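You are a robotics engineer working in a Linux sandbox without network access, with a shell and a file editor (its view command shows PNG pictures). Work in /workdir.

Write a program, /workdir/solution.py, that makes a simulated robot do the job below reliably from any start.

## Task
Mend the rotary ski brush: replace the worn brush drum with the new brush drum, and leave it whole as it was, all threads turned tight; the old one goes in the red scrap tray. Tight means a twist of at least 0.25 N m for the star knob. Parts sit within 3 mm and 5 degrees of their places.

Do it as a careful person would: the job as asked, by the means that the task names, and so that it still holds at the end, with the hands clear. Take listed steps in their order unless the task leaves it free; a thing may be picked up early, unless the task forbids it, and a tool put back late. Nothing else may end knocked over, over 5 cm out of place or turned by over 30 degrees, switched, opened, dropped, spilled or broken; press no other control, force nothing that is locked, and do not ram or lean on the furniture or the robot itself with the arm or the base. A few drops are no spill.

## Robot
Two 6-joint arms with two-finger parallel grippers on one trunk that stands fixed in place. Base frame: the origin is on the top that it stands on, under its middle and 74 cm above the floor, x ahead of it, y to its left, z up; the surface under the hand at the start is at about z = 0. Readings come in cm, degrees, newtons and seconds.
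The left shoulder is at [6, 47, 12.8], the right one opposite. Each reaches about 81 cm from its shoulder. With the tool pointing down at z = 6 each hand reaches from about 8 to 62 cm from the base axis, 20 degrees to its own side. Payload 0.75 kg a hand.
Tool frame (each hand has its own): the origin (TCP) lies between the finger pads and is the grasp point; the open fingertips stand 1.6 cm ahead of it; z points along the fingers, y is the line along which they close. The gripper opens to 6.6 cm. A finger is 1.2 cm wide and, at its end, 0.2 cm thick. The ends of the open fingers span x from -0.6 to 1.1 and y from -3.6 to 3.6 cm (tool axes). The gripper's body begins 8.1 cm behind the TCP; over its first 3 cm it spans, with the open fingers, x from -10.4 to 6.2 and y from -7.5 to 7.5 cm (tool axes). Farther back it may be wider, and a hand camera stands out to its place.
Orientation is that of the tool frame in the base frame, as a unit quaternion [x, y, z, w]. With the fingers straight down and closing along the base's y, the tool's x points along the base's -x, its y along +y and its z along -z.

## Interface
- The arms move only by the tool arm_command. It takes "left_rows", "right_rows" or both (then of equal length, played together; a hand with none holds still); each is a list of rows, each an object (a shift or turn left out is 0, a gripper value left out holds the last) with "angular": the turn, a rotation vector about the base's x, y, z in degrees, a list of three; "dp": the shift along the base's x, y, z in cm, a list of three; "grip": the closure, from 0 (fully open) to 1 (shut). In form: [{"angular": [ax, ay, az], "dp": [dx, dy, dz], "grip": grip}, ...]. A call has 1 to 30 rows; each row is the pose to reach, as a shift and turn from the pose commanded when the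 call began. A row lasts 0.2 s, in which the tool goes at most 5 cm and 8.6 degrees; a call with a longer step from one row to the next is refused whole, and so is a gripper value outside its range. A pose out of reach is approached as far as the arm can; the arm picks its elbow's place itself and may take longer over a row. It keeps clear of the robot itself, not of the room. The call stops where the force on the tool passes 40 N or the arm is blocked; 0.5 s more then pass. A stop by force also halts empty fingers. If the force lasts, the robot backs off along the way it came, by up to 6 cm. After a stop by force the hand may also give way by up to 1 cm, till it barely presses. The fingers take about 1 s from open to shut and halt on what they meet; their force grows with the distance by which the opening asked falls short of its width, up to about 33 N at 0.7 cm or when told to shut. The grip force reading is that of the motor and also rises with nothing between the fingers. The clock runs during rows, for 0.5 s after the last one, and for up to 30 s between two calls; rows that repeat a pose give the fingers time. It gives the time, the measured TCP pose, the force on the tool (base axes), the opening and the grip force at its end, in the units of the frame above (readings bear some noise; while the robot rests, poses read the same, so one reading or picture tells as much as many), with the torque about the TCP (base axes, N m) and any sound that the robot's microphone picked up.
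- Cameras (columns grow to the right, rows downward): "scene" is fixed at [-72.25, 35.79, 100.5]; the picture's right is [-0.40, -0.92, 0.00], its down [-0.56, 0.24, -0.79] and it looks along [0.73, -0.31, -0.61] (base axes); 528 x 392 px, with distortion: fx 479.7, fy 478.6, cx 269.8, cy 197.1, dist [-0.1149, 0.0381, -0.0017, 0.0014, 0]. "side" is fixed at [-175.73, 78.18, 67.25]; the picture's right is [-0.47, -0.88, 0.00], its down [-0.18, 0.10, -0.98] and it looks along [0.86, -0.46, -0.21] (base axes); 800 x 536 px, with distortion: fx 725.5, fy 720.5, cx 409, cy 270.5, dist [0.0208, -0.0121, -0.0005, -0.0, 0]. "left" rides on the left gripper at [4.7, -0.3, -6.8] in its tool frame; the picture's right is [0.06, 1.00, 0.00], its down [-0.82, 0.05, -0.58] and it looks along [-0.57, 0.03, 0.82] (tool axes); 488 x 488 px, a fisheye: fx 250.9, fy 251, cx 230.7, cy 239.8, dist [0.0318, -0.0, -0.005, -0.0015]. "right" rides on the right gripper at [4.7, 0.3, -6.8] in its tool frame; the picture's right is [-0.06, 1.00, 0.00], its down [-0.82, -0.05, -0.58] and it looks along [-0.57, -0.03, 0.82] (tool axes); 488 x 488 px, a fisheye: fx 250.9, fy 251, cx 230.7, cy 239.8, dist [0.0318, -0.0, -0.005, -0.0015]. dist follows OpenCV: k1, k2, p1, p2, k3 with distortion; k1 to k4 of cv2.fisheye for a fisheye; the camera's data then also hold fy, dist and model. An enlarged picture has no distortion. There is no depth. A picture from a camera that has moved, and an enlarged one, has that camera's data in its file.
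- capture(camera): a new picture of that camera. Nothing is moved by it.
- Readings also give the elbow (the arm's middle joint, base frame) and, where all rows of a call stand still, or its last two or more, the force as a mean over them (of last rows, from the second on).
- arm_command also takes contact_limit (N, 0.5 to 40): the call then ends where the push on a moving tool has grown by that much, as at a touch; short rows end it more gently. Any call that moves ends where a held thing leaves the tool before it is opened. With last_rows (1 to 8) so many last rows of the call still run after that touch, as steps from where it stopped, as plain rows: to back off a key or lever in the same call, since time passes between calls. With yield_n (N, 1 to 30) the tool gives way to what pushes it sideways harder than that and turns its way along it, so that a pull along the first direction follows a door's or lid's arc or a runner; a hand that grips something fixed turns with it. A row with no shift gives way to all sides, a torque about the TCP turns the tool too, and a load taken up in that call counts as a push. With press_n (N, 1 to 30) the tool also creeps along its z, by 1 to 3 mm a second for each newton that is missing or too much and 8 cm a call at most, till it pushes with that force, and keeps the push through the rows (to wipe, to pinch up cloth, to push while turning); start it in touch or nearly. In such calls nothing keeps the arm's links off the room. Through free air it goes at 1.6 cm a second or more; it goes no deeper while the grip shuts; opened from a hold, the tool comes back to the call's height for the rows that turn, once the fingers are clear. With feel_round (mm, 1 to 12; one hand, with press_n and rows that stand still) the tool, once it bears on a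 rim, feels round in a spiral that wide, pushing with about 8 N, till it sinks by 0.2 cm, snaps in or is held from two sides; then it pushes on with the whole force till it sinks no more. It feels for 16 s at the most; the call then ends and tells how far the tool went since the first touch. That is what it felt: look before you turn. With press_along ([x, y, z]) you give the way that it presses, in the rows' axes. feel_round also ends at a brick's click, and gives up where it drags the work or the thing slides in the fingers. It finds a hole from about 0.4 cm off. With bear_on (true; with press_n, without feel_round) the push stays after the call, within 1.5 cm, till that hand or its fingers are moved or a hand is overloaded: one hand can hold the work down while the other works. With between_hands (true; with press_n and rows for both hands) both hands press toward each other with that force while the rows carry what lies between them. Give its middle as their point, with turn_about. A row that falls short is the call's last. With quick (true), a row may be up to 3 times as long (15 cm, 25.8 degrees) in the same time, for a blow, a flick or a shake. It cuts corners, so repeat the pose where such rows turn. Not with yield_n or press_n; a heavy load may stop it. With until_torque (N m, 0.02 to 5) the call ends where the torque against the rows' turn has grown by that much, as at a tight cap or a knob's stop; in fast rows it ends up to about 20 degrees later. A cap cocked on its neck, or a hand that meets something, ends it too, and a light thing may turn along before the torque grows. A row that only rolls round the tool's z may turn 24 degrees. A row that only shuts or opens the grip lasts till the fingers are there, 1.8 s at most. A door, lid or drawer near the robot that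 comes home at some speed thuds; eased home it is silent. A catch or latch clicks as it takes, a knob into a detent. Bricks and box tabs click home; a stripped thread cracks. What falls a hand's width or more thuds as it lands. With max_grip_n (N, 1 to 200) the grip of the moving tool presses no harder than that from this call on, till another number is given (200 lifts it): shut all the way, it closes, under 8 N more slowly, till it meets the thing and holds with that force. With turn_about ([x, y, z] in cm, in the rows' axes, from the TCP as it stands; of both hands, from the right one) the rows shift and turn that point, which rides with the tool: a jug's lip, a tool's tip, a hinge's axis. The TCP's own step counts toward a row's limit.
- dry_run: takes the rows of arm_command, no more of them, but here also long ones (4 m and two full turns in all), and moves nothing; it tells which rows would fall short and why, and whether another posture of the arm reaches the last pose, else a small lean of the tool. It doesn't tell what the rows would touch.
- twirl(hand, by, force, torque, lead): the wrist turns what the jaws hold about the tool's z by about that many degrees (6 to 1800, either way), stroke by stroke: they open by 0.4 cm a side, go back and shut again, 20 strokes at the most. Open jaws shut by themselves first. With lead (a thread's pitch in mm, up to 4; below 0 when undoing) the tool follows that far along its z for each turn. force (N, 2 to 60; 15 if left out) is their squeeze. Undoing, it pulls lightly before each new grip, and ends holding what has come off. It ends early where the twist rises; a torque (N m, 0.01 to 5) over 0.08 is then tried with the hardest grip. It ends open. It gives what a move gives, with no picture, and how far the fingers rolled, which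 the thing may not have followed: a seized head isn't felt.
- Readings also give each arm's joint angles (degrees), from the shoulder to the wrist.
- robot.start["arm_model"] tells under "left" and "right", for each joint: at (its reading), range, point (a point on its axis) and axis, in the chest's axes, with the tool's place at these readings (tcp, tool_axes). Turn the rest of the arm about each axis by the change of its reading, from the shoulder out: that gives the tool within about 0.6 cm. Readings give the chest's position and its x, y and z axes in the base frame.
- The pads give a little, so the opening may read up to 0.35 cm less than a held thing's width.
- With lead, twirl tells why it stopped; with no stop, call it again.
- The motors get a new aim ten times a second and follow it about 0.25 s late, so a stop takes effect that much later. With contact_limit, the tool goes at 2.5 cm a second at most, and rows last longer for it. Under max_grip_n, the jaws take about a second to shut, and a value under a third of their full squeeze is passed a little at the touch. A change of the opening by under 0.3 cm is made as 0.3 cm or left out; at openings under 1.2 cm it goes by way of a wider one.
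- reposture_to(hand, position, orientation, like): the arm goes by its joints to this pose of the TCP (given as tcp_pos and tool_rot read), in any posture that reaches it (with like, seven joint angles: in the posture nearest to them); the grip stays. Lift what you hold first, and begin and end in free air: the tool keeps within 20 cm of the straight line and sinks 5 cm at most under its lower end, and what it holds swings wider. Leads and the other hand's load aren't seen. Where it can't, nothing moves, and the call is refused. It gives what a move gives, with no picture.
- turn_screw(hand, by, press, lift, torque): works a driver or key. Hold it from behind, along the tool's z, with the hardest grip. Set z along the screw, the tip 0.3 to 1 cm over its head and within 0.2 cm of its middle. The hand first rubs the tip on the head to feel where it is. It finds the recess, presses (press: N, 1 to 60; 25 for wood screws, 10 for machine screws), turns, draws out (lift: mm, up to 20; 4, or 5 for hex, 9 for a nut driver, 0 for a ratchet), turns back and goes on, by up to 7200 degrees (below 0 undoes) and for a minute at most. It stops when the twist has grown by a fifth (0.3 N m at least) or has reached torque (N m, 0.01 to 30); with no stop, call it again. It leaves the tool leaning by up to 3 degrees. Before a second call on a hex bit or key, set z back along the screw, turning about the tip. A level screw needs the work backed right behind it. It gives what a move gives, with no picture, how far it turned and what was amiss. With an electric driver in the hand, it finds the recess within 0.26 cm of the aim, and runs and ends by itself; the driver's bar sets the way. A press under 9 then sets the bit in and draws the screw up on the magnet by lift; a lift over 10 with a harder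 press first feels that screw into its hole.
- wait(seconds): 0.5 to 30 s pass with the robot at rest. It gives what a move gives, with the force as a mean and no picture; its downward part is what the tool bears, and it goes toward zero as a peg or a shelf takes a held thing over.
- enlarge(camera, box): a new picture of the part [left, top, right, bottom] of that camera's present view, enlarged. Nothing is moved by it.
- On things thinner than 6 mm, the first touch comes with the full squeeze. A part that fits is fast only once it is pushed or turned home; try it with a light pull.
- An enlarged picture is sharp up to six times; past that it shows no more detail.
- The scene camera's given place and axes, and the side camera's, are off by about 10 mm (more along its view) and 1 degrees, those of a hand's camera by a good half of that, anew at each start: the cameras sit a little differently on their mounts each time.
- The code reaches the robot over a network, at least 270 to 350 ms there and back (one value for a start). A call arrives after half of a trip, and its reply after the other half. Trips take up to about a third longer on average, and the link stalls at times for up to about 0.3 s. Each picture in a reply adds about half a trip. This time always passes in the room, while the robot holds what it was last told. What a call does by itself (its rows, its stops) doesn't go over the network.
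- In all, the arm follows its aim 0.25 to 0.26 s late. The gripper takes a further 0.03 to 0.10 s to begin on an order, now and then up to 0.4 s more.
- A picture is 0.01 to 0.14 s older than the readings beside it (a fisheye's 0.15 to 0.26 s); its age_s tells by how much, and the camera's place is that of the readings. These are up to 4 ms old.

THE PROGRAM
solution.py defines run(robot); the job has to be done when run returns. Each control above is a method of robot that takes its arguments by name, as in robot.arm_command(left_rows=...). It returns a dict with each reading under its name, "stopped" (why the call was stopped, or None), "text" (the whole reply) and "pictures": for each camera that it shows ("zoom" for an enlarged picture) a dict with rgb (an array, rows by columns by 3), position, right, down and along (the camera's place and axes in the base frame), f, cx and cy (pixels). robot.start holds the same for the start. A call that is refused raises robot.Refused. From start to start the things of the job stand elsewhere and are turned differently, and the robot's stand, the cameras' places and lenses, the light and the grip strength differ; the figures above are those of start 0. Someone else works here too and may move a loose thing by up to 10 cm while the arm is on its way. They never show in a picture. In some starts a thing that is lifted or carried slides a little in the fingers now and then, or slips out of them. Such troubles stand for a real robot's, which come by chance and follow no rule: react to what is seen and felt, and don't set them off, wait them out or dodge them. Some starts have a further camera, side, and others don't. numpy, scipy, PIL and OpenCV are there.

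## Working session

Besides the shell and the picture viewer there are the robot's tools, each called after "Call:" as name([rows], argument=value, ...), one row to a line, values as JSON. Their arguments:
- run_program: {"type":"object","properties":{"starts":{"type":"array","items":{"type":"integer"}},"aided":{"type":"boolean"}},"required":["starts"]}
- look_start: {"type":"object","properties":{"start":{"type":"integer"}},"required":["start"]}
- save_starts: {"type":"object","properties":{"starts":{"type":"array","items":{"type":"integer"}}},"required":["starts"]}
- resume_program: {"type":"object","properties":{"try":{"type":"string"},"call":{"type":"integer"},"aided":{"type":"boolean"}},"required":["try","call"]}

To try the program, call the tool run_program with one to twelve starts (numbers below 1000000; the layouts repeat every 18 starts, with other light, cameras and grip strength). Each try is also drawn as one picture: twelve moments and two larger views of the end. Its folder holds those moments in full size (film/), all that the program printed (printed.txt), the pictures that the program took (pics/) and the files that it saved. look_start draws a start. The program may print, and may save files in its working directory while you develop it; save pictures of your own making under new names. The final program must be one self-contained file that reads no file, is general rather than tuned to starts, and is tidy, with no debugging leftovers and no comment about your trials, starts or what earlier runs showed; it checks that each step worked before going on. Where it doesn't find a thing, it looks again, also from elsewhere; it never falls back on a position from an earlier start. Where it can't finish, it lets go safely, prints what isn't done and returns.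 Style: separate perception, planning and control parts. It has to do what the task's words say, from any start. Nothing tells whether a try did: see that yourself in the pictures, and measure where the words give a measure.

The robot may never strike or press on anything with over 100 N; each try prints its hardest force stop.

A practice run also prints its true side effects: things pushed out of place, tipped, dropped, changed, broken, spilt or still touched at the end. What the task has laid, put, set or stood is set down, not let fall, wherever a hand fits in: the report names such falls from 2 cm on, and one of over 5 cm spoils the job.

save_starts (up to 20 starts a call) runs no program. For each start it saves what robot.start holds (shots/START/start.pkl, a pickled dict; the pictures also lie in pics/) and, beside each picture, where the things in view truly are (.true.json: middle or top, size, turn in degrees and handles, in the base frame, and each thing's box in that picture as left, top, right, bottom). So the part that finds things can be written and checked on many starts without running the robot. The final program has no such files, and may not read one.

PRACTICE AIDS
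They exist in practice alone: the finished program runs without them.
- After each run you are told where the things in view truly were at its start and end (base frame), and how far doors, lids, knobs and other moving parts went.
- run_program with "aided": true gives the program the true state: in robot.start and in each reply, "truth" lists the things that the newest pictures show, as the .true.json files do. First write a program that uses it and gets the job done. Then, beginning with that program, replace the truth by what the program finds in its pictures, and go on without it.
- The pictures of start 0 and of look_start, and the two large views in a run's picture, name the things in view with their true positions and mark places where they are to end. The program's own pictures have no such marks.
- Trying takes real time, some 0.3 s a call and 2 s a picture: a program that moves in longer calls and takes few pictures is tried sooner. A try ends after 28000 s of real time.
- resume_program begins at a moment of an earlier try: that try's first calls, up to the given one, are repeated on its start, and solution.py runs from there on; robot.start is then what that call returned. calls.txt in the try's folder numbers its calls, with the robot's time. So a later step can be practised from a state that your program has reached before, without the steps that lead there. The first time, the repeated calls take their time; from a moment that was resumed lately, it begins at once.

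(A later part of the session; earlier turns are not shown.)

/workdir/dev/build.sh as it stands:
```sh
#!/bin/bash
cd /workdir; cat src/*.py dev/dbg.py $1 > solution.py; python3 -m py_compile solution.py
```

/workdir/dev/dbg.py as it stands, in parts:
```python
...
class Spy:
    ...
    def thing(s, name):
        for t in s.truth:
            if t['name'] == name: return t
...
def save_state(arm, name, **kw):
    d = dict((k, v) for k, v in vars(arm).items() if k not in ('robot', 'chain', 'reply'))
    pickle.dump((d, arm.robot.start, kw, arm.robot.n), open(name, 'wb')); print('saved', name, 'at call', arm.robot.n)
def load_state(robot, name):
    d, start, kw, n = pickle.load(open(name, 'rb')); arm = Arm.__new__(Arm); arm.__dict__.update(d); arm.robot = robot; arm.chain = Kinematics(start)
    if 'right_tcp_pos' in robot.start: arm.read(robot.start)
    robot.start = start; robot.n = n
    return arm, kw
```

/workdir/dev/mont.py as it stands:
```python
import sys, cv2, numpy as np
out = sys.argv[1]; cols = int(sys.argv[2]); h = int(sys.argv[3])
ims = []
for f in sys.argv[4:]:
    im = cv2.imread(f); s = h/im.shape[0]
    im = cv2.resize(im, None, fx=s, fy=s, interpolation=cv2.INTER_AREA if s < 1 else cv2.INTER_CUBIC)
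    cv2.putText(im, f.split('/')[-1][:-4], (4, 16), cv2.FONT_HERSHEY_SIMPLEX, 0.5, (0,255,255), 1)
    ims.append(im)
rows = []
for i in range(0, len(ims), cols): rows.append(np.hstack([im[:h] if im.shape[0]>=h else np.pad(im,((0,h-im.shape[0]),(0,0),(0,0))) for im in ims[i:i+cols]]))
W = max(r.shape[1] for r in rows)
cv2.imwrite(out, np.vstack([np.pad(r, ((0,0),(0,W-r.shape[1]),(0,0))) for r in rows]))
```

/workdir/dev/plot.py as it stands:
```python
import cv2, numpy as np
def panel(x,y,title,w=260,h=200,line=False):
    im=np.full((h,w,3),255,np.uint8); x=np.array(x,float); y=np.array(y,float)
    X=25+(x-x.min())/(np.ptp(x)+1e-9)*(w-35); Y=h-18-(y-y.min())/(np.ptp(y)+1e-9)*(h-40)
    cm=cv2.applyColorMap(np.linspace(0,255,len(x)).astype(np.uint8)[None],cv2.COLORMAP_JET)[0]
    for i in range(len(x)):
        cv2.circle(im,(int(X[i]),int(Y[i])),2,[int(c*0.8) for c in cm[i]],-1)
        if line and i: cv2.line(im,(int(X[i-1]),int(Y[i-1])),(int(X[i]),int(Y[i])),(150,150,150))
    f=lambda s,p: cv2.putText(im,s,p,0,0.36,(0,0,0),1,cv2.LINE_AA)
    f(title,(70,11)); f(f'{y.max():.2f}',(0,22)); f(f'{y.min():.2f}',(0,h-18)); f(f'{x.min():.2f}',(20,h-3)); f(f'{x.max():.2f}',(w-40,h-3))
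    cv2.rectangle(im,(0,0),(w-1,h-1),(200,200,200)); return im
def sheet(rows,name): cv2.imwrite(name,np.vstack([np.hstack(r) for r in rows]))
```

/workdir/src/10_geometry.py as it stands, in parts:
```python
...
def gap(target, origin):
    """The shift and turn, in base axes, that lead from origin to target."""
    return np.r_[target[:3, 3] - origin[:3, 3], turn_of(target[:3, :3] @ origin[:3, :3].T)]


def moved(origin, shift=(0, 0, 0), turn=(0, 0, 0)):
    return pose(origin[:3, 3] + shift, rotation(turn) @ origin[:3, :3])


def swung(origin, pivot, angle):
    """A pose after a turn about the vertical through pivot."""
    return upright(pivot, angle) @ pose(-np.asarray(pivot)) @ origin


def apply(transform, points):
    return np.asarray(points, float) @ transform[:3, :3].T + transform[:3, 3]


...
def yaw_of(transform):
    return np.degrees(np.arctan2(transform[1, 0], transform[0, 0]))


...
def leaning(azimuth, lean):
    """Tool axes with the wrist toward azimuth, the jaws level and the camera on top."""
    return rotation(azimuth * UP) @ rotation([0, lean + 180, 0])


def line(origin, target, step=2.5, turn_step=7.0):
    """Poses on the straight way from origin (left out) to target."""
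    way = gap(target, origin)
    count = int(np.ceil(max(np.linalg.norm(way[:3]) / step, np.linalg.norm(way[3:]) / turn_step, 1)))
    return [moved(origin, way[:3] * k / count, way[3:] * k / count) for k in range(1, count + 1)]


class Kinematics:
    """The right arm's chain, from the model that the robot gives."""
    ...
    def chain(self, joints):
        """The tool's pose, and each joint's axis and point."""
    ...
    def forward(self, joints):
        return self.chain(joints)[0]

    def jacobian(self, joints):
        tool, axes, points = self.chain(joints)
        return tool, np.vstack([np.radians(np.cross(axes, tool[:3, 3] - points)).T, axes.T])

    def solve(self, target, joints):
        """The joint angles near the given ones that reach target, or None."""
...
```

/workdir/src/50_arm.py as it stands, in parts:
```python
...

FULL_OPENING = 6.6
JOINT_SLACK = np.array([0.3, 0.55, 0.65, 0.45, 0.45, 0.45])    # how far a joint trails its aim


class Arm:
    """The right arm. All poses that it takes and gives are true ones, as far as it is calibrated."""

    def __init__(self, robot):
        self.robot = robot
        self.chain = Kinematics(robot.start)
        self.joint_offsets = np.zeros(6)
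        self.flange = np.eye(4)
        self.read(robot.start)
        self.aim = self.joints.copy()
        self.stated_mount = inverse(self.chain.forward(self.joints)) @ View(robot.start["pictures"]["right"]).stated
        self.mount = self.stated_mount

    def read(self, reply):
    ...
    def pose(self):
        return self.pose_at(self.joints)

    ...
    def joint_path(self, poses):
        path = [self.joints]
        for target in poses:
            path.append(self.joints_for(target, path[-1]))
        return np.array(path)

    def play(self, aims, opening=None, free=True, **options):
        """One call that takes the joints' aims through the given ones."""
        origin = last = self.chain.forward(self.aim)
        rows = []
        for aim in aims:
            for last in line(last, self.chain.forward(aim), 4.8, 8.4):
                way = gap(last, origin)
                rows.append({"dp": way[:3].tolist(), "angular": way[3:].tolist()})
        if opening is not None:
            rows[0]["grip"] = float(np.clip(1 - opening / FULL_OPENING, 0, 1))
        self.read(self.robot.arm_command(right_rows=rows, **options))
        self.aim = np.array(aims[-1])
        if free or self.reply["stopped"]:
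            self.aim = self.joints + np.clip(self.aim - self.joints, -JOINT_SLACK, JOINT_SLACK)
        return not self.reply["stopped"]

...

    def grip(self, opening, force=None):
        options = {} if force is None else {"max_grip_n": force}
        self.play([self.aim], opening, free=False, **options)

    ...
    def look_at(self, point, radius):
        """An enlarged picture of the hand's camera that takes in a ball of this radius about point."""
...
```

View /workdir/tmp/fr.png

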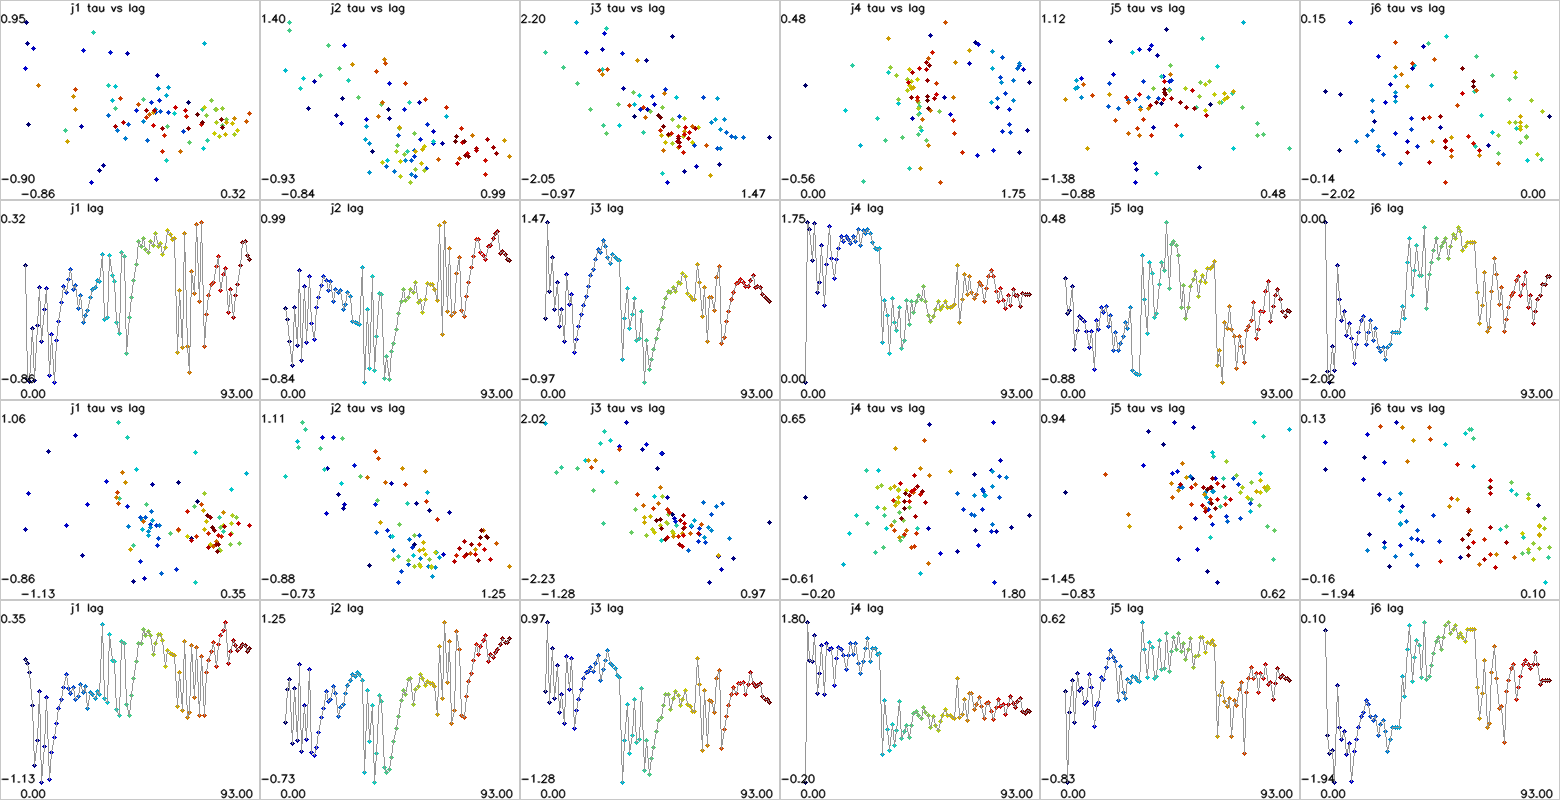

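```bash
cd /workdir; cat > dev/fr2.py <<'E'
import sys,pickle; sys.path.insert(0,'dev')
from plot import *
exec(open('src/10_geometry.py').read())
np.set_printoptions(precision=3, suppress=True, linewidth=170)
rows=[]
for r,f in enumerate(sys.argv[1:]):
    log,start=pickle.load(open(f,'rb')); K=Kinematics(start); n=94; log=log[:n]
    A=np.array([l[0] for l in log]); Q=np.array([l[1] for l in log])
    tau=[]; Js=[]; Rs=[]; G=[]
    for l in log:
        tool,J=K.jacobian(l[1]); Jm=np.vstack([np.degrees(J[:3])/100,J[3:]]); tau.append(Jm.T@np.r_[l[2],l[3]]); Js.append(J); Rs.append(tool[:3,:3])
        _,ax,pt=K.chain(l[1])
        m=lambda p,upto: np.array([np.cross(ax[j],p-pt[j])[2]*(j<upto) for j in range(6)])/30
        G.append([m(pt[2],2), m(pt[4],3), m(apply(tool,[0,0,-12]),6), m(apply(tool,[-8,0,-12]),6)-m(apply(tool,[0,0,-12]),6)])
    tau=np.array(tau); G=np.array(G)
    S=np.sign(np.diff(Q,axis=0,prepend=Q[:1]))*(np.abs(np.diff(Q,axis=0,prepend=Q[:1]))>0.3)
    ok=np.abs(np.diff(Q,axis=0,prepend=Q[:1]))>0.3
    def lag(d): return np.array([A[i]-Q[i]+np.linalg.solve(Js[i],np.r_[d[:3],Rs[i]@d[3:6]]) for i in range(n)])
    def sag(p): return np.einsum('nkj,k->nj',G,p[6:10])*np.array([0,1,p[10],p[11],p[11],p[11]])
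    def res(p): return np.r_[((lag(p)-sag(p)-S*p[12:18])*ok).ravel(), (lag(p)-sag(p))[0]*3,(p[10:12]-1)*0.05]
    p=least_squares(res,np.r_[np.zeros(6),.1,.1,.1,0,1,1,[.3]*6]).x; print(p[:6],p[6:12],p[12:]); E=res(p)[:n*6].reshape(n,6); print(np.sqrt((E**2).sum(0)/ok.sum(0)))
    print('start', start['right_tcp_pos'], start['right_tool_rot'], Q[0], sag(p)[0], sag(p)[20], sag(p)[80])
    L=lag(p)-sag(p)
    rows.append([panel(L[:n,j],tau[:n,j],f'j{j+1} tau vs lag') for j in range(6)])
    rows.append([panel(np.arange(n),L[:n,j],f'j{j+1} lag',line=True) for j in range(6)])
    print(np.c_[A[10:32]-A[12],Q[10:32]-Q[12]].round(2))
sheet(rows,'tmp/fr.png')
E
python3 dev/fr2.py runs/013_start1/log.pkl runs/013_start6/log.pkl
```

```text
[-0.066 -0.085  0.406  0.107 -0.815  0.075] [ 0.412 -0.395  1.14  -0.282  0.715  1.106] [0.194 0.334 0.516 0.177 0.036 0.18 ]
[0.233 0.198 0.271 0.153 0.227 0.295]
start [30.0, -47.02, 31.79] [-0.002, 1.0, -0.002, -0.008] [  0.115 -19.475  92.632  -0.188 107.801  -0.3  ] [ 0.    -0.463 -0.452 -0.001  0.088 -0.   ] [ 0.    -0.624 -0.537  0.269  0.022  0.001] [ 0.    -0.491 -0.401  0.217  0.16   0.002]
[[ 0.44  2.46  2.05  2.36  0.57  2.41  0.4   1.73  1.32  1.79  0.39  1.9 ]
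 [ 0.57  0.24  2.57  2.58  2.63  1.42  0.22  0.06  1.69  2.37  2.31  1.1 ]
 [ 0.    0.    0.    0.    0.    0.    0.    0.    0.    0.    0.    0.  ]
 [ 0.15  0.15  0.15  0.15  0.15  0.15 -0.16 -0.21 -0.04 -0.05 -0.27 -0.1 ]
 [ 0.3   0.3   0.3   0.3   0.3   0.3  -0.15 -0.18 -0.09 -0.03 -0.05 -0.1 ]
 [ 0.45  0.45  0.45  0.45  0.45  0.45 -0.14 -0.17 -0.13 -0.01 -0.08 -0.1 ]
 [ 0.6   0.6   0.6   0.6   0.6   0.6  -0.11 -0.12 -0.11  0.2   0.11  0.  ]
 [ 0.75  0.75  0.75  0.75  0.75  0.75  0.08  0.08 -0.1   0.29  0.21  0.5 ]
 [ 0.9   0.9   0.9   0.9   0.9   0.9   0.14  0.34 -0.1   0.47  0.53  0.5 ]
 [ 1.05  1.05  1.05  1.05  1.05  1.05  0.22  0.38 -0.12  0.67  0.59  0.5 ]
 [ 1.2   1.2   1.2   1.2   1.2   1.2   0.51  0.76 -0.06  0.74  1.03  0.9 ]
 [ 1.35  1.35  1.35  1.35  1.35  1.35  0.63  0.77 -0.06  0.95  1.03  0.9 ]
 [ 1.5   1.5   1.5   1.5   1.5   1.5   0.96  0.96 -0.06  0.96  1.34  1.3 ]
 [ 1.65  1.65  1.65  1.65  1.65  1.65  1.01  1.09  0.13  1.29  1.43  1.5 ]
 [ 1.8   1.8   1.8   1.8   1.8   1.8   1.36  1.46  0.1   1.28  1.52  1.6 ]
 [ 1.95  1.95  1.95  1.95  1.95  1.95  1.46  1.55  0.34  1.46  1.55  1.9 ]
 [ 2.1   2.1   2.1   2.1   2.1   2.1   1.57  1.56  0.65  1.56  1.75  1.9 ]
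 [ 2.25  2.25  2.25  2.25  2.25  2.25  1.63  1.76  0.9   1.76  1.72  2.  ]
 [ 2.4   2.4   2.4   2.4   2.4   2.4   1.71  2.2   0.91  2.    2.41  2.  ]
 [ 2.4   2.4   2.4   2.4   2.4   2.4   1.7   2.2   0.96  2.07  2.43  2.  ]
 [ 2.4   2.4   2.4   2.4   2.4   2.4   1.65  2.22  0.98  2.08  2.43  2.  ]
 [ 2.4   2.4   2.4   2.4   2.4   2.4   1.65  2.23  1.    2.07  2.44  2.  ]]
[-0.085 -0.078  0.365 -0.307 -0.875 -0.035] [0.657 0.299 0.4   0.117 0.795 4.501] [0.299 0.414 0.464 0.142 0.115 0.262]
[0.126 0.158 0.2   0.161 0.176 0.228]
start [26.74, -38.56, 37.98] [0.0, 1.0, -0.004, -0.008] [ 22.158 -17.568  78.141   0.168 120.502  22.1  ] [ 0.    -0.483 -0.506 -0.045 -0.121  0.001] [ 0.    -0.526 -0.543  0.194  0.009 -0.003] [ 0.    -0.53  -0.487  0.148  0.101 -0.004]
[[ 0.44  2.46  2.05  2.36  0.57  2.41  0.83  1.39  1.5   1.91  0.11  2.3 ]
 [ 0.57  0.24  2.57  2.58  2.63  1.42  0.71  0.21  1.57  2.12  2.28  1.8 ]
 [ 0.    0.    0.    0.    0.    0.    0.    0.    0.    0.    0.    0.  ]
 [ 0.15  0.15  0.15  0.15  0.15  0.15  0.02  0.05 -0.11 -0.18 -0.04 -0.  ]
 [ 0.3   0.3   0.3   0.3   0.3   0.3   0.03  0.02 -0.12 -0.18  0.08 -0.  ]
 [ 0.45  0.45  0.45  0.45  0.45  0.45  0.1  -0.02 -0.11  0.    0.01  0.  ]
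 [ 0.6   0.6   0.6   0.6   0.6   0.6   0.14  0.02 -0.11  0.23  0.18  0.1 ]
 [ 0.75  0.75  0.75  0.75  0.75  0.75  0.16 -0.04 -0.04  0.55  0.22  0.1 ]
 [ 0.9   0.9   0.9   0.9   0.9   0.9   0.44  0.23  0.1   0.52  0.29  0.3 ]
 [ 1.05  1.05  1.05  1.05  1.05  1.05  0.63  0.36  0.19  0.52  0.36  0.6 ]
 [ 1.2   1.2   1.2   1.2   1.2   1.2   0.73  0.34  0.4   0.82  0.57  0.8 ]
 [ 1.35  1.35  1.35  1.35  1.35  1.35  1.    0.59  0.43  0.83  0.77  0.9 ]
 [ 1.5   1.5   1.5   1.5   1.5   1.5   1.12  1.02  0.47  1.22  1.27  1.3 ]
 [ 1.65  1.65  1.65  1.65  1.65  1.65  1.16  1.05  0.96  1.5   1.11  1.3 ]
 [ 1.8   1.8   1.8   1.8   1.8   1.8   1.38  1.18  0.97  1.5   1.5   1.4 ]
 [ 1.95  1.95  1.95  1.95  1.95  1.95  1.48  1.19  0.98  1.49  1.7   1.7 ]
 [ 2.1   2.1   2.1   2.1   2.1   2.1   1.82  1.24  1.    1.51  1.68  2.1 ]
 [ 2.25  2.25  2.25  2.25  2.25  2.25  1.83  1.32  1.33  1.95  1.85  2.1 ]
 [ 2.4   2.4   2.4   2.4   2.4   2.4   2.    1.4   1.51  1.94  1.95  2.1 ]
 [ 2.4   2.4   2.4   2.4   2.4   2.4   2.04  1.43  1.55  1.94  1.96  2.1 ]
 [ 2.4   2.4   2.4   2.4   2.4   2.4   1.97  1.37  1.65  2.01  1.99  2.1 ]
 [ 2.4   2.4   2.4   2.4   2.4   2.4   2.    1.4   1.68  2.01  1.99  2.1 ]]
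```

View /workdir/tmp/fr.png

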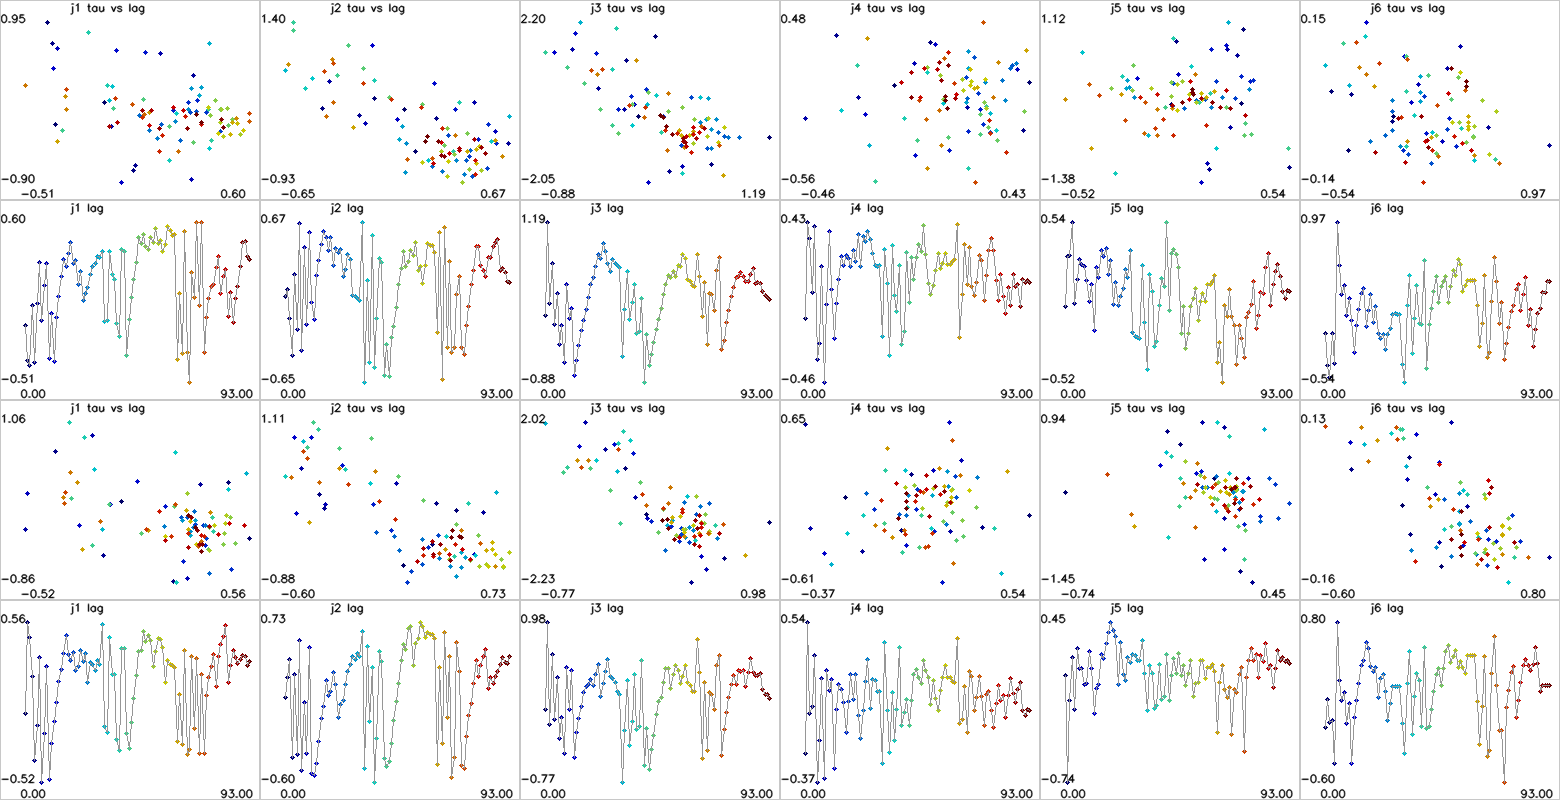

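```bash
cd /workdir; python3 - <<'E'
s=open('src/50_arm.py').read()
a=s.index('FULL_OPENING'); b=s.index('class Arm')
s=s[:a]+'''FULL_OPENING = 6.6
JOINT_SLACK = np.array([0.25, 0.4, 0.5, 0.18, 0.12, 0.22])    # how far friction makes a joint trail its aim


'''+s[b:]
s=s.replace('''        self.aim = self.joints.copy()
''','''        self.aim = self.joints.copy()
        self.sag = np.zeros(6)
        self.lessons = np.ones(6)
''')
a=s.index('    def play('); b=s.index('    def grip(')
s=s[:a]+'''    def play(self, aims, opening=None, **options):
        """Takes the joints' aims through the given ones. Tells whether nothing stopped it."""
        steps, last = [], self.chain.forward(self.aim)
        for aim in aims:
            steps += line(last, self.chain.forward(aim), 4.8, 8.4)
            last = steps[-1]
        origin = self.chain.forward(self.aim)
        for first in range(0, len(steps), 30):
            ways = [gap(step, origin) for step in steps[first:first + 30]]
            rows = [{"dp": way[:3].tolist(), "angular": way[3:].tolist()} for way in ways]
            if opening is not None:
                rows[0]["grip"] = float(np.clip(1 - opening / FULL_OPENING, 0, 1))
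            self.read(self.robot.arm_command(right_rows=rows, **options))
            if self.reply["stopped"] or "out of reach" in self.reply["text"]:
                self.aim = self.joints + self.sag
                self.lessons[:] = 0
                return False
            origin = steps[first:first + 30][-1]
        self.aim = np.array(aims[-1])
        return True

    def follow(self, poses, opening=None, free=True, **options):
        """Goes through poses, aiming each joint ahead by as much as it trails.
        From a move through free air it learns how far the joints sag."""
        path = self.joint_path(poses)
        lead = np.clip(self.aim - self.joints - self.sag, -JOINT_SLACK, JOINT_SLACK)
        aims = []
        for before, after in zip(path, path[1:]):
            share = np.clip(np.abs(after - before) / 0.2, 0, 1)
            lead = lead + share * (np.sign(after - before) * JOINT_SLACK - lead)
            aims.append(after + self.sag + lead)
        if not self.play(aims, opening, **options):
            return False
        if free:
            telling = np.abs(path[-1] - path[max(-3, -len(path))]) > 0.4
            self.lessons += telling
            self.sag += telling * (path[-1] - self.joints) / np.clip(self.lessons, 1, 4)
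        return True

    def go(self, target, opening=None, free=True, **options):
        return self.follow(line(self.pose, target), opening, free, **options)

    def trim(self, target, point=(0, 0, 0), within=0.05, tries=5):
        """Sets a point of the tool right over or under target, by the wrist's light joints alone."""
        for _ in range(tries):
            place = apply(self.pose, point)
            error = (target - place)[:2]
            if np.linalg.norm(error) < within:
                break
            _, axes, points = self.chain.chain(self.joints + self.joint_offsets)
            step = np.zeros(6)
            step[3:5] = np.linalg.solve(np.radians(np.cross(axes, place - points))[3:5, :2].T, error)
            lead = np.clip(self.aim - self.joints - self.sag, -JOINT_SLACK, JOINT_SLACK)
            step += 0.6 * np.clip(np.abs(step) / 0.15, 0, 1) * (np.sign(step) * JOINT_SLACK - lead)
            self.play([self.aim + np.clip(step, -1.5, 1.5)])

'''+s[b:]
s=s.replace("self.play([self.aim], opening, free=False, **options)","self.play([self.aim], opening, **options)")
open('src/50_arm.py','w').write(s)
E
cat > dev/e11.py <<'E'
def run(robot):
    robot = Spy(robot); arm, kw = load_state(robot, '/workdir/runs/011_start3/state.pkl'); stand = kw['stand']
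    arm.sag = np.zeros(6); arm.lessons = np.zeros(6); arm.grip(5.4); arm.aim = arm.joints.copy()
    stand = moved(stand, [-0.2,0,0], [0,0,2])
    C = stand[:3,3] + [0,0,14.6]; y0 = yaw_of(stand)
    def rep(tag, tgt):
        t = robot.thing('star knob'); g = robot.thing('dust guard'); s = robot.thing('brush stand')
        print(tag, 'err', gap(arm.pose, tgt), 'F', arm.force, 'w', arm.opening, 't', arm.reply['t'], '|', t['centre'], t['yaw'], t['tilt'], t['foot_top_z'][0], g['yaw'], s['yaw'], s['centre'][:2])
    for k in range(18):
        C = C + [0,0,0.021]
        a = pose(C, leaning(y0, 42))
        arm.follow([swung(a, C, t) for t in np.arange(52.5, -0.1, -7.5)]); rep(f'{k} back', a)
        if k < 4: 
            for i in range(3): arm.trim(C, tries=1, within=0.02); rep('   trim', a)
        arm.grip(0); z0 = arm.pose[2,3]
        b = swung(a, C, 60)
        arm.follow([swung(a, C, t) for t in np.arange(7.5, 60.1, 7.5)] + [moved(b, [0,0,0.5])], free=False); rep('  turned+pull', b)
        if arm.pose[2,3] - z0 > 0.38: 
            arm.go(moved(b, [0,0,1.0]), free=False); rep('  more', b)
            if arm.pose[2,3] - z0 > 0.75 and robot.thing('star knob')['foot_top_z'][0] > 13.5: break
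        arm.follow([b], free=False); arm.grip(5.4); rep('  open', b)
    arm.look_at(C, 3.5)
    arm.go(moved(b, [0,0,3])); rep('up', b); arm.look_at(C+[0,0,3], 3.5); robot.capture(camera='scene')
    save_state(arm, 'state.pkl', stand=stand)
E
dev/build.sh dev/e11.py
```

```text
(no output)
```

Call:
resume_program(try="012_start3", call=114, aided=true)

```text
start 3: the program ran to its end; ended at 377 s after 84 calls; force stops 0; side effects: sb knob is still touched; picture: runs/014_start3/film.png
truly, at the start (base frame, cm): new brush drum middle [16.2, -36.3, 3.5], turned 112.0 degrees; clamp disc middle [3.5, -16.3, 10.4], turned -45.0 degrees; dust guard middle [4.4, -15.4, 7.8], turned -45.0 degrees; star knob middle [3.5, -16.3, 13.5], turned -45.0 degrees; worn brush drum middle [3.5, -16.3, 6.3], turned -45.0 degrees; scrap top [24.4, -24.6, 0.4], turned 66.0 degrees; red scrap tray middle [24.4, -24.6, 1.5], turned 66.0 degrees; leaflet middle [41.3, -4.0, 13.3], turned -38.0 degrees; brush stand middle [3.5, -16.3, 6.6], turned -45.0 degrees
truly, at the end (base frame, cm): new brush drum middle [16.2, -36.3, 3.5], turned 112.0 degrees; clamp disc middle [3.3, -16.3, 10.4], turned -43.0 degrees; dust guard middle [4.2, -15.4, 7.8], turned -43.0 degrees; star knob middle [3.3, -16.0, 17.2], turned -45.0 degrees; worn brush drum middle [3.3, -16.3, 6.3], turned -43.0 degrees; scrap top [24.4, -24.6, 0.4], turned 66.0 degrees; brush stand middle [3.3, -16.3, 6.6], turned -43.0 degrees; red scrap tray middle [24.4, -24.6, 1.5], turned 66.0 degrees; leaflet middle [41.3, -4.0, 13.3], turned -38.0 degrees
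.0 -43.0 [3.3, -16.3]
  open err [-0.12  0.07  0.27  0.91  1.32 -0.25] F [-1.3 -5.8 -0.5] w 5.44 t 328.3 | [3.3, -16.3, 14.2] 17.0 0 13.0 -43.0 -43.0 [3.3, -16.3]
9 back err [-0.02 -0.   -0.01  0.15 -0.04 -0.08] F [2.5 3.8 0.2] w 5.44 t 330.9 | [3.3, -16.3, 14.2] 17.0 0 13.0 -43.0 -43.0 [3.3, -16.3]
  turned+pull err [-0.   -0.06  0.07  0.41  0.95 -0.59] F [ -3.6  -4.8 -12.8] w 3.55 t 335.7 | [3.3, -16.3, 14.2] 77.0 0 13.1 -43.0 -43.0 [3.3, -16.3]
  open err [-0.07  0.03  0.13  0.73  1.21 -0.25] F [-0.9 -5.9 -0.4] w 5.44 t 338.1 | [3.3, -16.3, 14.2] 77.0 0 13.1 -43.0 -43.0 [3.3, -16.3]
10 back err [ 0.04 -0.07  0.01  0.12 -0.1   0.3 ] F [2.1 5.3 0.7] w 5.44 t 340.6 | [3.3, -16.3, 14.2] 77.0 0 13.1 -43.0 -43.0 [3.3, -16.3]
  turned+pull err [ 0.05 -0.02  0.18  0.23  0.76 -0.64] F [ -2.6  -5.8 -13.1] w 3.54 t 345.1 | [3.3, -16.3, 14.2] 137.0 0 13.1 -43.0 -43.0 [3.3, -16.3]
  open err [-0.02  0.05  0.17  0.59  1.52 -0.23] F [-1.2 -5.8 -0.3] w 5.44 t 347.7 | [3.3, -16.3, 14.2] 137.0 0 13.1 -43.0 -43.0 [3.3, -16.3]
11 back err [-0.08 -0.03 -0.07  0.06  0.02  0.06] F [2.1 4.5 0. ] w 5.44 t 350.2 | [3.3, -16.3, 14.2] 137.0 0 13.1 -43.0 -43.0 [3.3, -16.3]
  turned+pull err [-0.05 -0.08  0.08  0.34  0.81 -0.31] F [ -4.5  -5.7 -13.6] w 3.54 t 354.5 | [3.3, -16.3, 14.3] -163.0 0 13.1 -43.0 -43.0 [3.3, -16.3]
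  open err [-0.1   0.12  0.2   0.58  1.21 -0.22] F [-1.  -6.   0.3] w 5.44 t 357.2 | [3.3, -16.3, 14.3] -163.0 0 13.1 -43.0 -43.0 [3.3, -16.3]
12 back err [ 0.12  0.11 -0.01 -0.11  0.1  -0.14] F [ 2.7  5.6 -0.1] w 5.44 t 359.8 | [3.3, -16.3, 14.3] -163.0 0 13.1 -43.0 -43.0 [3.3, -16.3]
  turned+pull err [-0.02 -0.02  0.12  0.43  0.74 -0.95] F [ -2.3  -2.  -14.7] w 3.55 t 364.1 | [3.3, -16.3, 14.3] -105.0 0 13.1 -43.0 -43.0 [3.3, -16.3]
  open err [-0.09  0.09  0.17  0.67  1.31 -0.17] F [-1.3 -6.7 -1.2] w 5.44 t 366.5 | [3.3, -16.3, 14.3] -105.0 0 13.1 -43.0 -43.0 [3.3, -16.3]
13 back err [-0.04  0.01  0.05 -0.02  0.08 -0.02] F [3.4 4.2 0.3] w 5.44 t 369.0 | [3.3, -16.3, 14.3] -105.0 0 13.1 -43.0 -43.0 [3.3, -16.3]
  turned+pull err [-0.1   0.06  0.81  1.28  1.47 -0.25] F [-0.8 -2.4 -2.9] w 3.55 t 373.1 | [3.3, -16.2, 15.0] -45.0 1 13.8 -43.0 -43.0 [3.3, -16.3]
  more err [-0.08  0.11  1.11  1.05  1.48 -0.28] F [-1.3 -3.7 -3.9] w 3.55 t 374.3 | [3.3, -16.2, 15.3] -45.0 1 14.0 -43.0 -43.0 [3.3, -16.3]
up err [-0.06  0.24  2.97  0.64  1.6  -0.15] F [ 1.3  1.1 -5.3] w 3.55 t 375.9 | [3.3, -16.1, 17.1] -45.0 1 15.9 -43.0 -43.0 [3.3, -16.3]
saved state.pkl at call 102
```

```bash
cd /workdir; cut -c1-200 $(ls -d runs/* | tail -1)/printed.txt
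```

```text
0 back err [ 0.04  0.02 -0.06 -0.84 -0.77  0.09] F [2.5 5.2 0.6] w 5.37 t 235.1 | [3.3, -16.3, 14.0] -158.0 0 12.9 -43.0 -43.0 [3.3, -16.3]
   trim err [ 0.02  0.04 -0.08 -0.8  -0.81 -0.13] F [ 3.3  5.7 -0.4] w 5.37 t 236.2 | [3.3, -16.3, 14.0] -158.0 0 12.9 -43.0 -43.0 [3.3, -16.3]
   trim err [ 0.01  0.01 -0.09 -0.82 -0.88 -0.04] F [2.5 4.8 0.9] w 5.37 t 237.3 | [3.3, -16.3, 14.0] -158.0 0 12.9 -43.0 -43.0 [3.3, -16.3]
   trim err [ 0.01  0.01 -0.09 -0.82 -0.88 -0.04] F [2.5 4.8 0.9] w 5.37 t 237.3 | [3.3, -16.3, 14.0] -158.0 0 12.9 -43.0 -43.0 [3.3, -16.3]
  turned+pull err [ 0.02 -0.11 -0.    0.42  0.83 -0.11] F [ -2.4  -6.8 -12.7] w 3.57 t 241.5 | [3.3, -16.3, 14.0] -99.0 0 12.9 -43.0 -43.0 [3.3, -16.3]
  open err [-0.02  0.19  0.14  0.82  1.15 -0.18] F [-1.7 -6.6 -0.4] w 5.35 t 243.9 | [3.3, -16.3, 14.0] -99.0 0 12.9 -43.0 -43.0 [3.3, -16.3]
1 back err [ 0.15  0.05 -0.09  0.05 -0.21 -0.01] F [ 3.1  3.9 -0.2] w 5.35 t 246.5 | [3.3, -16.3, 14.0] -99.0 0 12.9 -43.0 -43.0 [3.3, -16.3]
   trim err [-0.07 -0.06 -0.1  -0.19  0.15 -0.45] F [ 1.1  1.9 -0.1] w 5.35 t 247.6 | [3.3, -16.3, 14.0] -99.0 0 12.9 -43.0 -43.0 [3.3, -16.3]
   trim err [-0.17 -0.03 -0.01  0.08  0.29 -0.17] F [ 1.2  5.  -0.5] w 5.35 t 248.7 | [3.3, -16.3, 14.0] -99.0 0 12.9 -43.0 -43.0 [3.3, -16.3]
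   trim err [ 0.13  0.05 -0.17  0.13 -0.71 -0.57] F [ 2.1  3.9 -1.5] w 5.35 t 249.8 | [3.3, -16.3, 14.0] -99.0 0 12.9 -43.0 -43.0 [3.3, -16.3]
  turned+pull err [-0.01 -0.06 -0.1   0.4   0.45 -0.2 ] F [ -0.9  -3.  -12.6] w 3.55 t 254.0 | [3.3, -16.3, 14.0] -41.0 0 12.9 -43.0 -43.0 [3.3, -16.3]
  open err [-0.21  0.04  0.1   0.7   1.43 -0.24] F [-0.9 -1.1 -0.9] w 5.44 t 256.5 | [3.3, -16.3, 14.0] -41.0 0 12.9 -43.0 -43.0 [3.3, -16.3]
2 back err [-0.03 -0.01 -0.02 -0.03 -0.14 -0.06] F [2.5 4.6 0.2] w 5.44 t 259.0 | [3.3, -16.3, 14.0] -41.0 0 12.9 -43.0 -43.0 [3.3, -16.3]
   trim err [-0.01 -0.02 -0.05  0.06 -0.27 -0.15] F [2.  4.7 0.3] w 5.44 t 260.2 | [3.3, -16.3, 14.0] -41.0 0 12.9 -43.0 -43.0 [3.3, -16.3]
   trim err [-0.02 -0.03 -0.05  0.06 -0.27 -0.14] F [ 1.8  4.1 -0.1] w 5.44 t 261.3 | [3.3, -16.3, 14.0] -41.0 0 12.9 -43.0 -43.0 [3.3, -16.3]
   trim err [ 0.06  0.05 -0.    0.13 -0.26 -0.68] F [ 1.8  3.4 -0.1] w 5.44 t 262.5 | [3.3, -16.3, 14.0] -41.0 0 12.9 -43.0 -43.0 [3.3, -16.3]
  turned+pull err [-0.01 -0.07  0.06  0.32  0.71 -0.26] F [ -2.2  -5.6 -14.8] w 3.54 t 266.8 | [3.3, -16.3, 14.1] 18.0 0 12.9 -43.0 -43.0 [3.3, -16.3]
  open err [-0.11  0.09  0.21  0.54  1.36 -0.36] F [-1.4 -5.2 -0.5] w 5.44 t 269.2 | [3.3, -16.3, 14.1] 18.0 0 12.9 -43.0 -43.0 [3.3, -16.3]
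3 back err [-0.02 -0.02  0.01 -0.01 -0.1   0.17] F [3.  5.4 0.9] w 5.44 t 271.7 | [3.3, -16.3, 14.1] 18.0 0 12.9 -43.0 -43.0 [3.3, -16.3]
   trim err [ 0.01 -0.03  0.09  0.09 -0.06 -0.49] F [ 3.2  5.2 -0.5] w 5.44 t 272.9 | [3.3, -16.3, 14.1] 18.0 0 12.9 -43.0 -43.0 [3.3, -16.3]
   trim err [-0.02  0.01  0.08  0.13 -0.14 -0.54] F [ 2.8  3.5 -0.2] w 5.44 t 274.1 | [3.3, -16.3, 14.1] 18.0 0 12.9 -43.0 -43.0 [3.3, -16.3]
   trim err [-0.02  0.01  0.08  0.13 -0.14 -0.54] F [ 2.8  3.5 -0.2] w 5.44 t 274.1 | [3.3, -16.3, 14.1] 18.0 0 12.9 -43.0 -43.0 [3.3, -16.3]
  turned+pull err [-0.01 -0.07  0.14  0.39  0.74 -0.38] F [ -3.1  -6.6 -13.4] w 3.55 t 278.8 | [3.3, -16.3, 14.1] 78.0 0 12.9 -43.0 -43.0 [3.3, -16.3]
  open err [-0.09  0.24  0.2   0.67  1.28 -0.11] F [-1.2 -4.2  0.3] w 5.44 t 281.3 | [3.3, -16.3, 14.1] 79.0 0 12.9 -43.0 -43.0 [3.3, -16.3]
4 back err [ 0.06  0.05 -0.01 -0.01 -0.11 -0.06] F [2.6 3.8 0.5] w 5.44 t 283.8 | [3.3, -16.3, 14.1] 79.0 0 12.9 -43.0 -43.0 [3.3, -16.3]
  turned+pull err [-0.02 -0.03  0.04  0.34  0.69 -0.34] F [ -3.4  -5.8 -16.3] w 3.55 t 288.5 | [3.3, -16.3, 14.1] 137.0 0 13.0 -43.0 -43.0 [3.3, -16.3]
  open err [-0.17  0.27  0.25  0.71  1.5  -0.3 ] F [-2.1 -6.3 -2. ] w 5.44 t 291.1 | [3.3, -16.3, 14.1] 137.0 0 13.0 -43.0 -43.0 [3.3, -16.3]
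5 back err [-0.04  0.01  0.02  0.05 -0.    0.04] F [2.7 5.6 0.2] w 5.44 t 293.6 | [3.3, -16.3, 14.1] 137.0 0 13.0 -43.0 -43.0 [3.3, -16.3]
  turned+pull err [ 0.01 -0.04  0.05  0.44  0.77 -0.4 ] F [ -3.9  -7.  -13.8] w 3.54 t 297.8 | [3.3, -16.3, 14.1] -163.0 0 13.0 -43.0 -43.0 [3.3, -16.3]
  open err [-0.1   0.07  0.06  0.52  1.41 -0.06] F [-1.1 -6.  -0.4] w 5.44 t 300.4 | [3.3, -16.3, 14.1] -162.0 0 13.0 -43.0 -43.0 [3.3, -16.3]
6 back err [ 0.09 -0.03  0.01  0.16  0.   -0.04] F [3.2 4.5 0.1] w 5.44 t 302.9 | [3.3, -16.3, 14.1] -162.0 0 13.0 -43.0 -43.0 [3.3, -16.3]
  turned+pull err [ 0.09 -0.03  0.16  0.56  0.69 -0.94] F [ -3.4  -3.4 -15.3] w 3.55 t 307.2 | [3.3, -16.3, 14.2] -103.0 0 13.0 -43.0 -43.0 [3.3, -16.3]
  open err [-0.18  0.16  0.12  0.89  1.26 -0.5 ] F [-0.3 -3.5  1.1] w 5.44 t 309.6 | [3.3, -16.3, 14.1] -103.0 0 13.0 -43.0 -43.0 [3.3, -16.3]
7 back err [ 0.    0.12 -0.1  -0.18  0.04 -0.07] F [2.6 5.5 0.8] w 5.44 t 312.3 | [3.3, -16.3, 14.1] -103.0 0 13.0 -43.0 -43.0 [3.3, -16.3]
  turned+pull err [-0.09 -0.04  0.06  0.36  0.64 -0.57] F [ -4.5  -4.6 -14.5] w 3.55 t 316.4 | [3.3, -16.3, 14.2] -44.0 0 13.0 -43.0 -43.0 [3.3, -16.3]
  open err [-0.17 -0.    0.12  0.51  1.18 -0.03] F [-1.6 -4.2 -1.1] w 5.44 t 318.9 | [3.3, -16.3, 14.2] -43.0 0 13.0 -43.0 -43.0 [3.3, -16.3]
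8 back err [-0.09  0.04  0.11 -0.   -0.07 -0.3 ] F [2.9 5.7 0.7] w 5.44 t 321.5 | [3.3, -16.3, 14.2] -43.0 0 13.0 -43.0 -43.0 [3.3, -16.3]
  turned+pull err [-0.06 -0.05  0.15  0.55  1.01 -0.6 ] F [ -2.8  -5.  -13.6] w 3.54 t 325.7 | [3.3, -16.3, 14.2] 17.0 0 13.0 -43.0 -43.0 [3.3, -16.3]
  open err [-0.12  0.07  0.27  0.91  1.32 -0.25] F [-1.3 -5.8 -0.5] w 5.44 t 328.3 | [3.3, -16.3, 14.2] 17.0 0 13.0 -43.0 -43.0 [3.3, -16.3]
9 back err [-0.02 -0.   -0.01  0.15 -0.04 -0.08] F [2.5 3.8 0.2] w 5.44 t 330.9 | [3.3, -16.3, 14.2] 17.0 0 13.0 -43.0 -43.0 [3.3, -16.3]
  turned+pull err [-0.   -0.06  0.07  0.41  0.95 -0.59] F [ -3.6  -4.8 -12.8] w 3.55 t 335.7 | [3.3, -16.3, 14.2] 77.0 0 13.1 -43.0 -43.0 [3.3, -16.3]
  open err [-0.07  0.03  0.13  0.73  1.21 -0.25] F [-0.9 -5.9 -0.4] w 5.44 t 338.1 | [3.3, -16.3, 14.2] 77.0 0 13.1 -43.0 -43.0 [3.3, -16.3]
10 back err [ 0.04 -0.07  0.01  0.12 -0.1   0.3 ] F [2.1 5.3 0.7] w 5.44 t 340.6 | [3.3, -16.3, 14.2] 77.0 0 13.1 -43.0 -43.0 [3.3, -16.3]
  turned+pull err [ 0.05 -0.02  0.18  0.23  0.76 -0.64] F [ -2.6  -5.8 -13.1] w 3.54 t 345.1 | [3.3, -16.3, 14.2] 137.0 0 13.1 -43.0 -43.0 [3.3, -16.3]
  open err [-0.02  0.05  0.17  0.59  1.52 -0.23] F [-1.2 -5.8 -0.3] w 5.44 t 347.7 | [3.3, -16.3, 14.2] 137.0 0 13.1 -43.0 -43.0 [3.3, -16.3]
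11 back err [-0.08 -0.03 -0.07  0.06  0.02  0.06] F [2.1 4.5 0. ] w 5.44 t 350.2 | [3.3, -16.3, 14.2] 137.0 0 13.1 -43.0 -43.0 [3.3, -16.3]
  turned+pull err [-0.05 -0.08  0.08  0.34  0.81 -0.31] F [ -4.5  -5.7 -13.6] w 3.54 t 354.5 | [3.3, -16.3, 14.3] -163.0 0 13.1 -43.0 -43.0 [3.3, -16.3]
  open err [-0.1   0.12  0.2   0.58  1.21 -0.22] F [-1.  -6.   0.3] w 5.44 t 357.2 | [3.3, -16.3, 14.3] -163.0 0 13.1 -43.0 -43.0 [3.3, -16.3]
12 back err [ 0.12  0.11 -0.01 -0.11  0.1  -0.14] F [ 2.7  5.6 -0.1] w 5.44 t 359.8 | [3.3, -16.3, 14.3] -163.0 0 13.1 -43.0 -43.0 [3.3, -16.3]
  turned+pull err [-0.02 -0.02  0.12  0.43  0.74 -0.95] F [ -2.3  -2.  -14.7] w 3.55 t 364.1 | [3.3, -16.3, 14.3] -105.0 0 13.1 -43.0 -43.0 [3.3, -16.3]
  open err [-0.09  0.09  0.17  0.67  1.31 -0.17] F [-1.3 -6.7 -1.2] w 5.44 t 366.5 | [3.3, -16.3, 14.3] -105.0 0 13.1 -43.0 -43.0 [3.3, -16.3]
13 back err [-0.04  0.01  0.05 -0.02  0.08 -0.02] F [3.4 4.2 0.3] w 5.44 t 369.0 | [3.3, -16.3, 14.3] -105.0 0 13.1 -43.0 -43.0 [3.3, -16.3]
  turned+pull err [-0.1   0.06  0.81  1.28  1.47 -0.25] F [-0.8 -2.4 -2.9] w 3.55 t 373.1 | [3.3, -16.2, 15.0] -45.0 1 13.8 -43.0 -43.0 [3.3, -16.3]
  more err [-0.08  0.11  1.11  1.05  1.48 -0.28] F [-1.3 -3.7 -3.9] w 3.55 t 374.3 | [3.3, -16.2, 15.3] -45.0 1 14.0 -43.0 -43.0 [3.3, -16.3]
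up err [-0.06  0.24  2.97  0.64  1.6  -0.15] F [ 1.3  1.1 -5.3] w 3.55 t 375.9 | [3.3, -16.1, 17.1] -45.0 1 15.9 -43.0 -43.0 [3.3, -16.3]
saved state.pkl at call 102
```

```bash
cd /workdir
tail -3 runs/014_start3/calls.txt; ls runs/014_start3/pics; python3 dev/mont.py tmp/m.png 3 488 $(ls runs/014_start3/pics/*.png | tail -3)
```

```text
196 375.9 s arm_command
197 376.4 s enlarge
198 377.0 s capture
235_zoom.json
235_zoom.png
237_zoom.json
237_zoom.png
238_scene.json
238_scene.png
```

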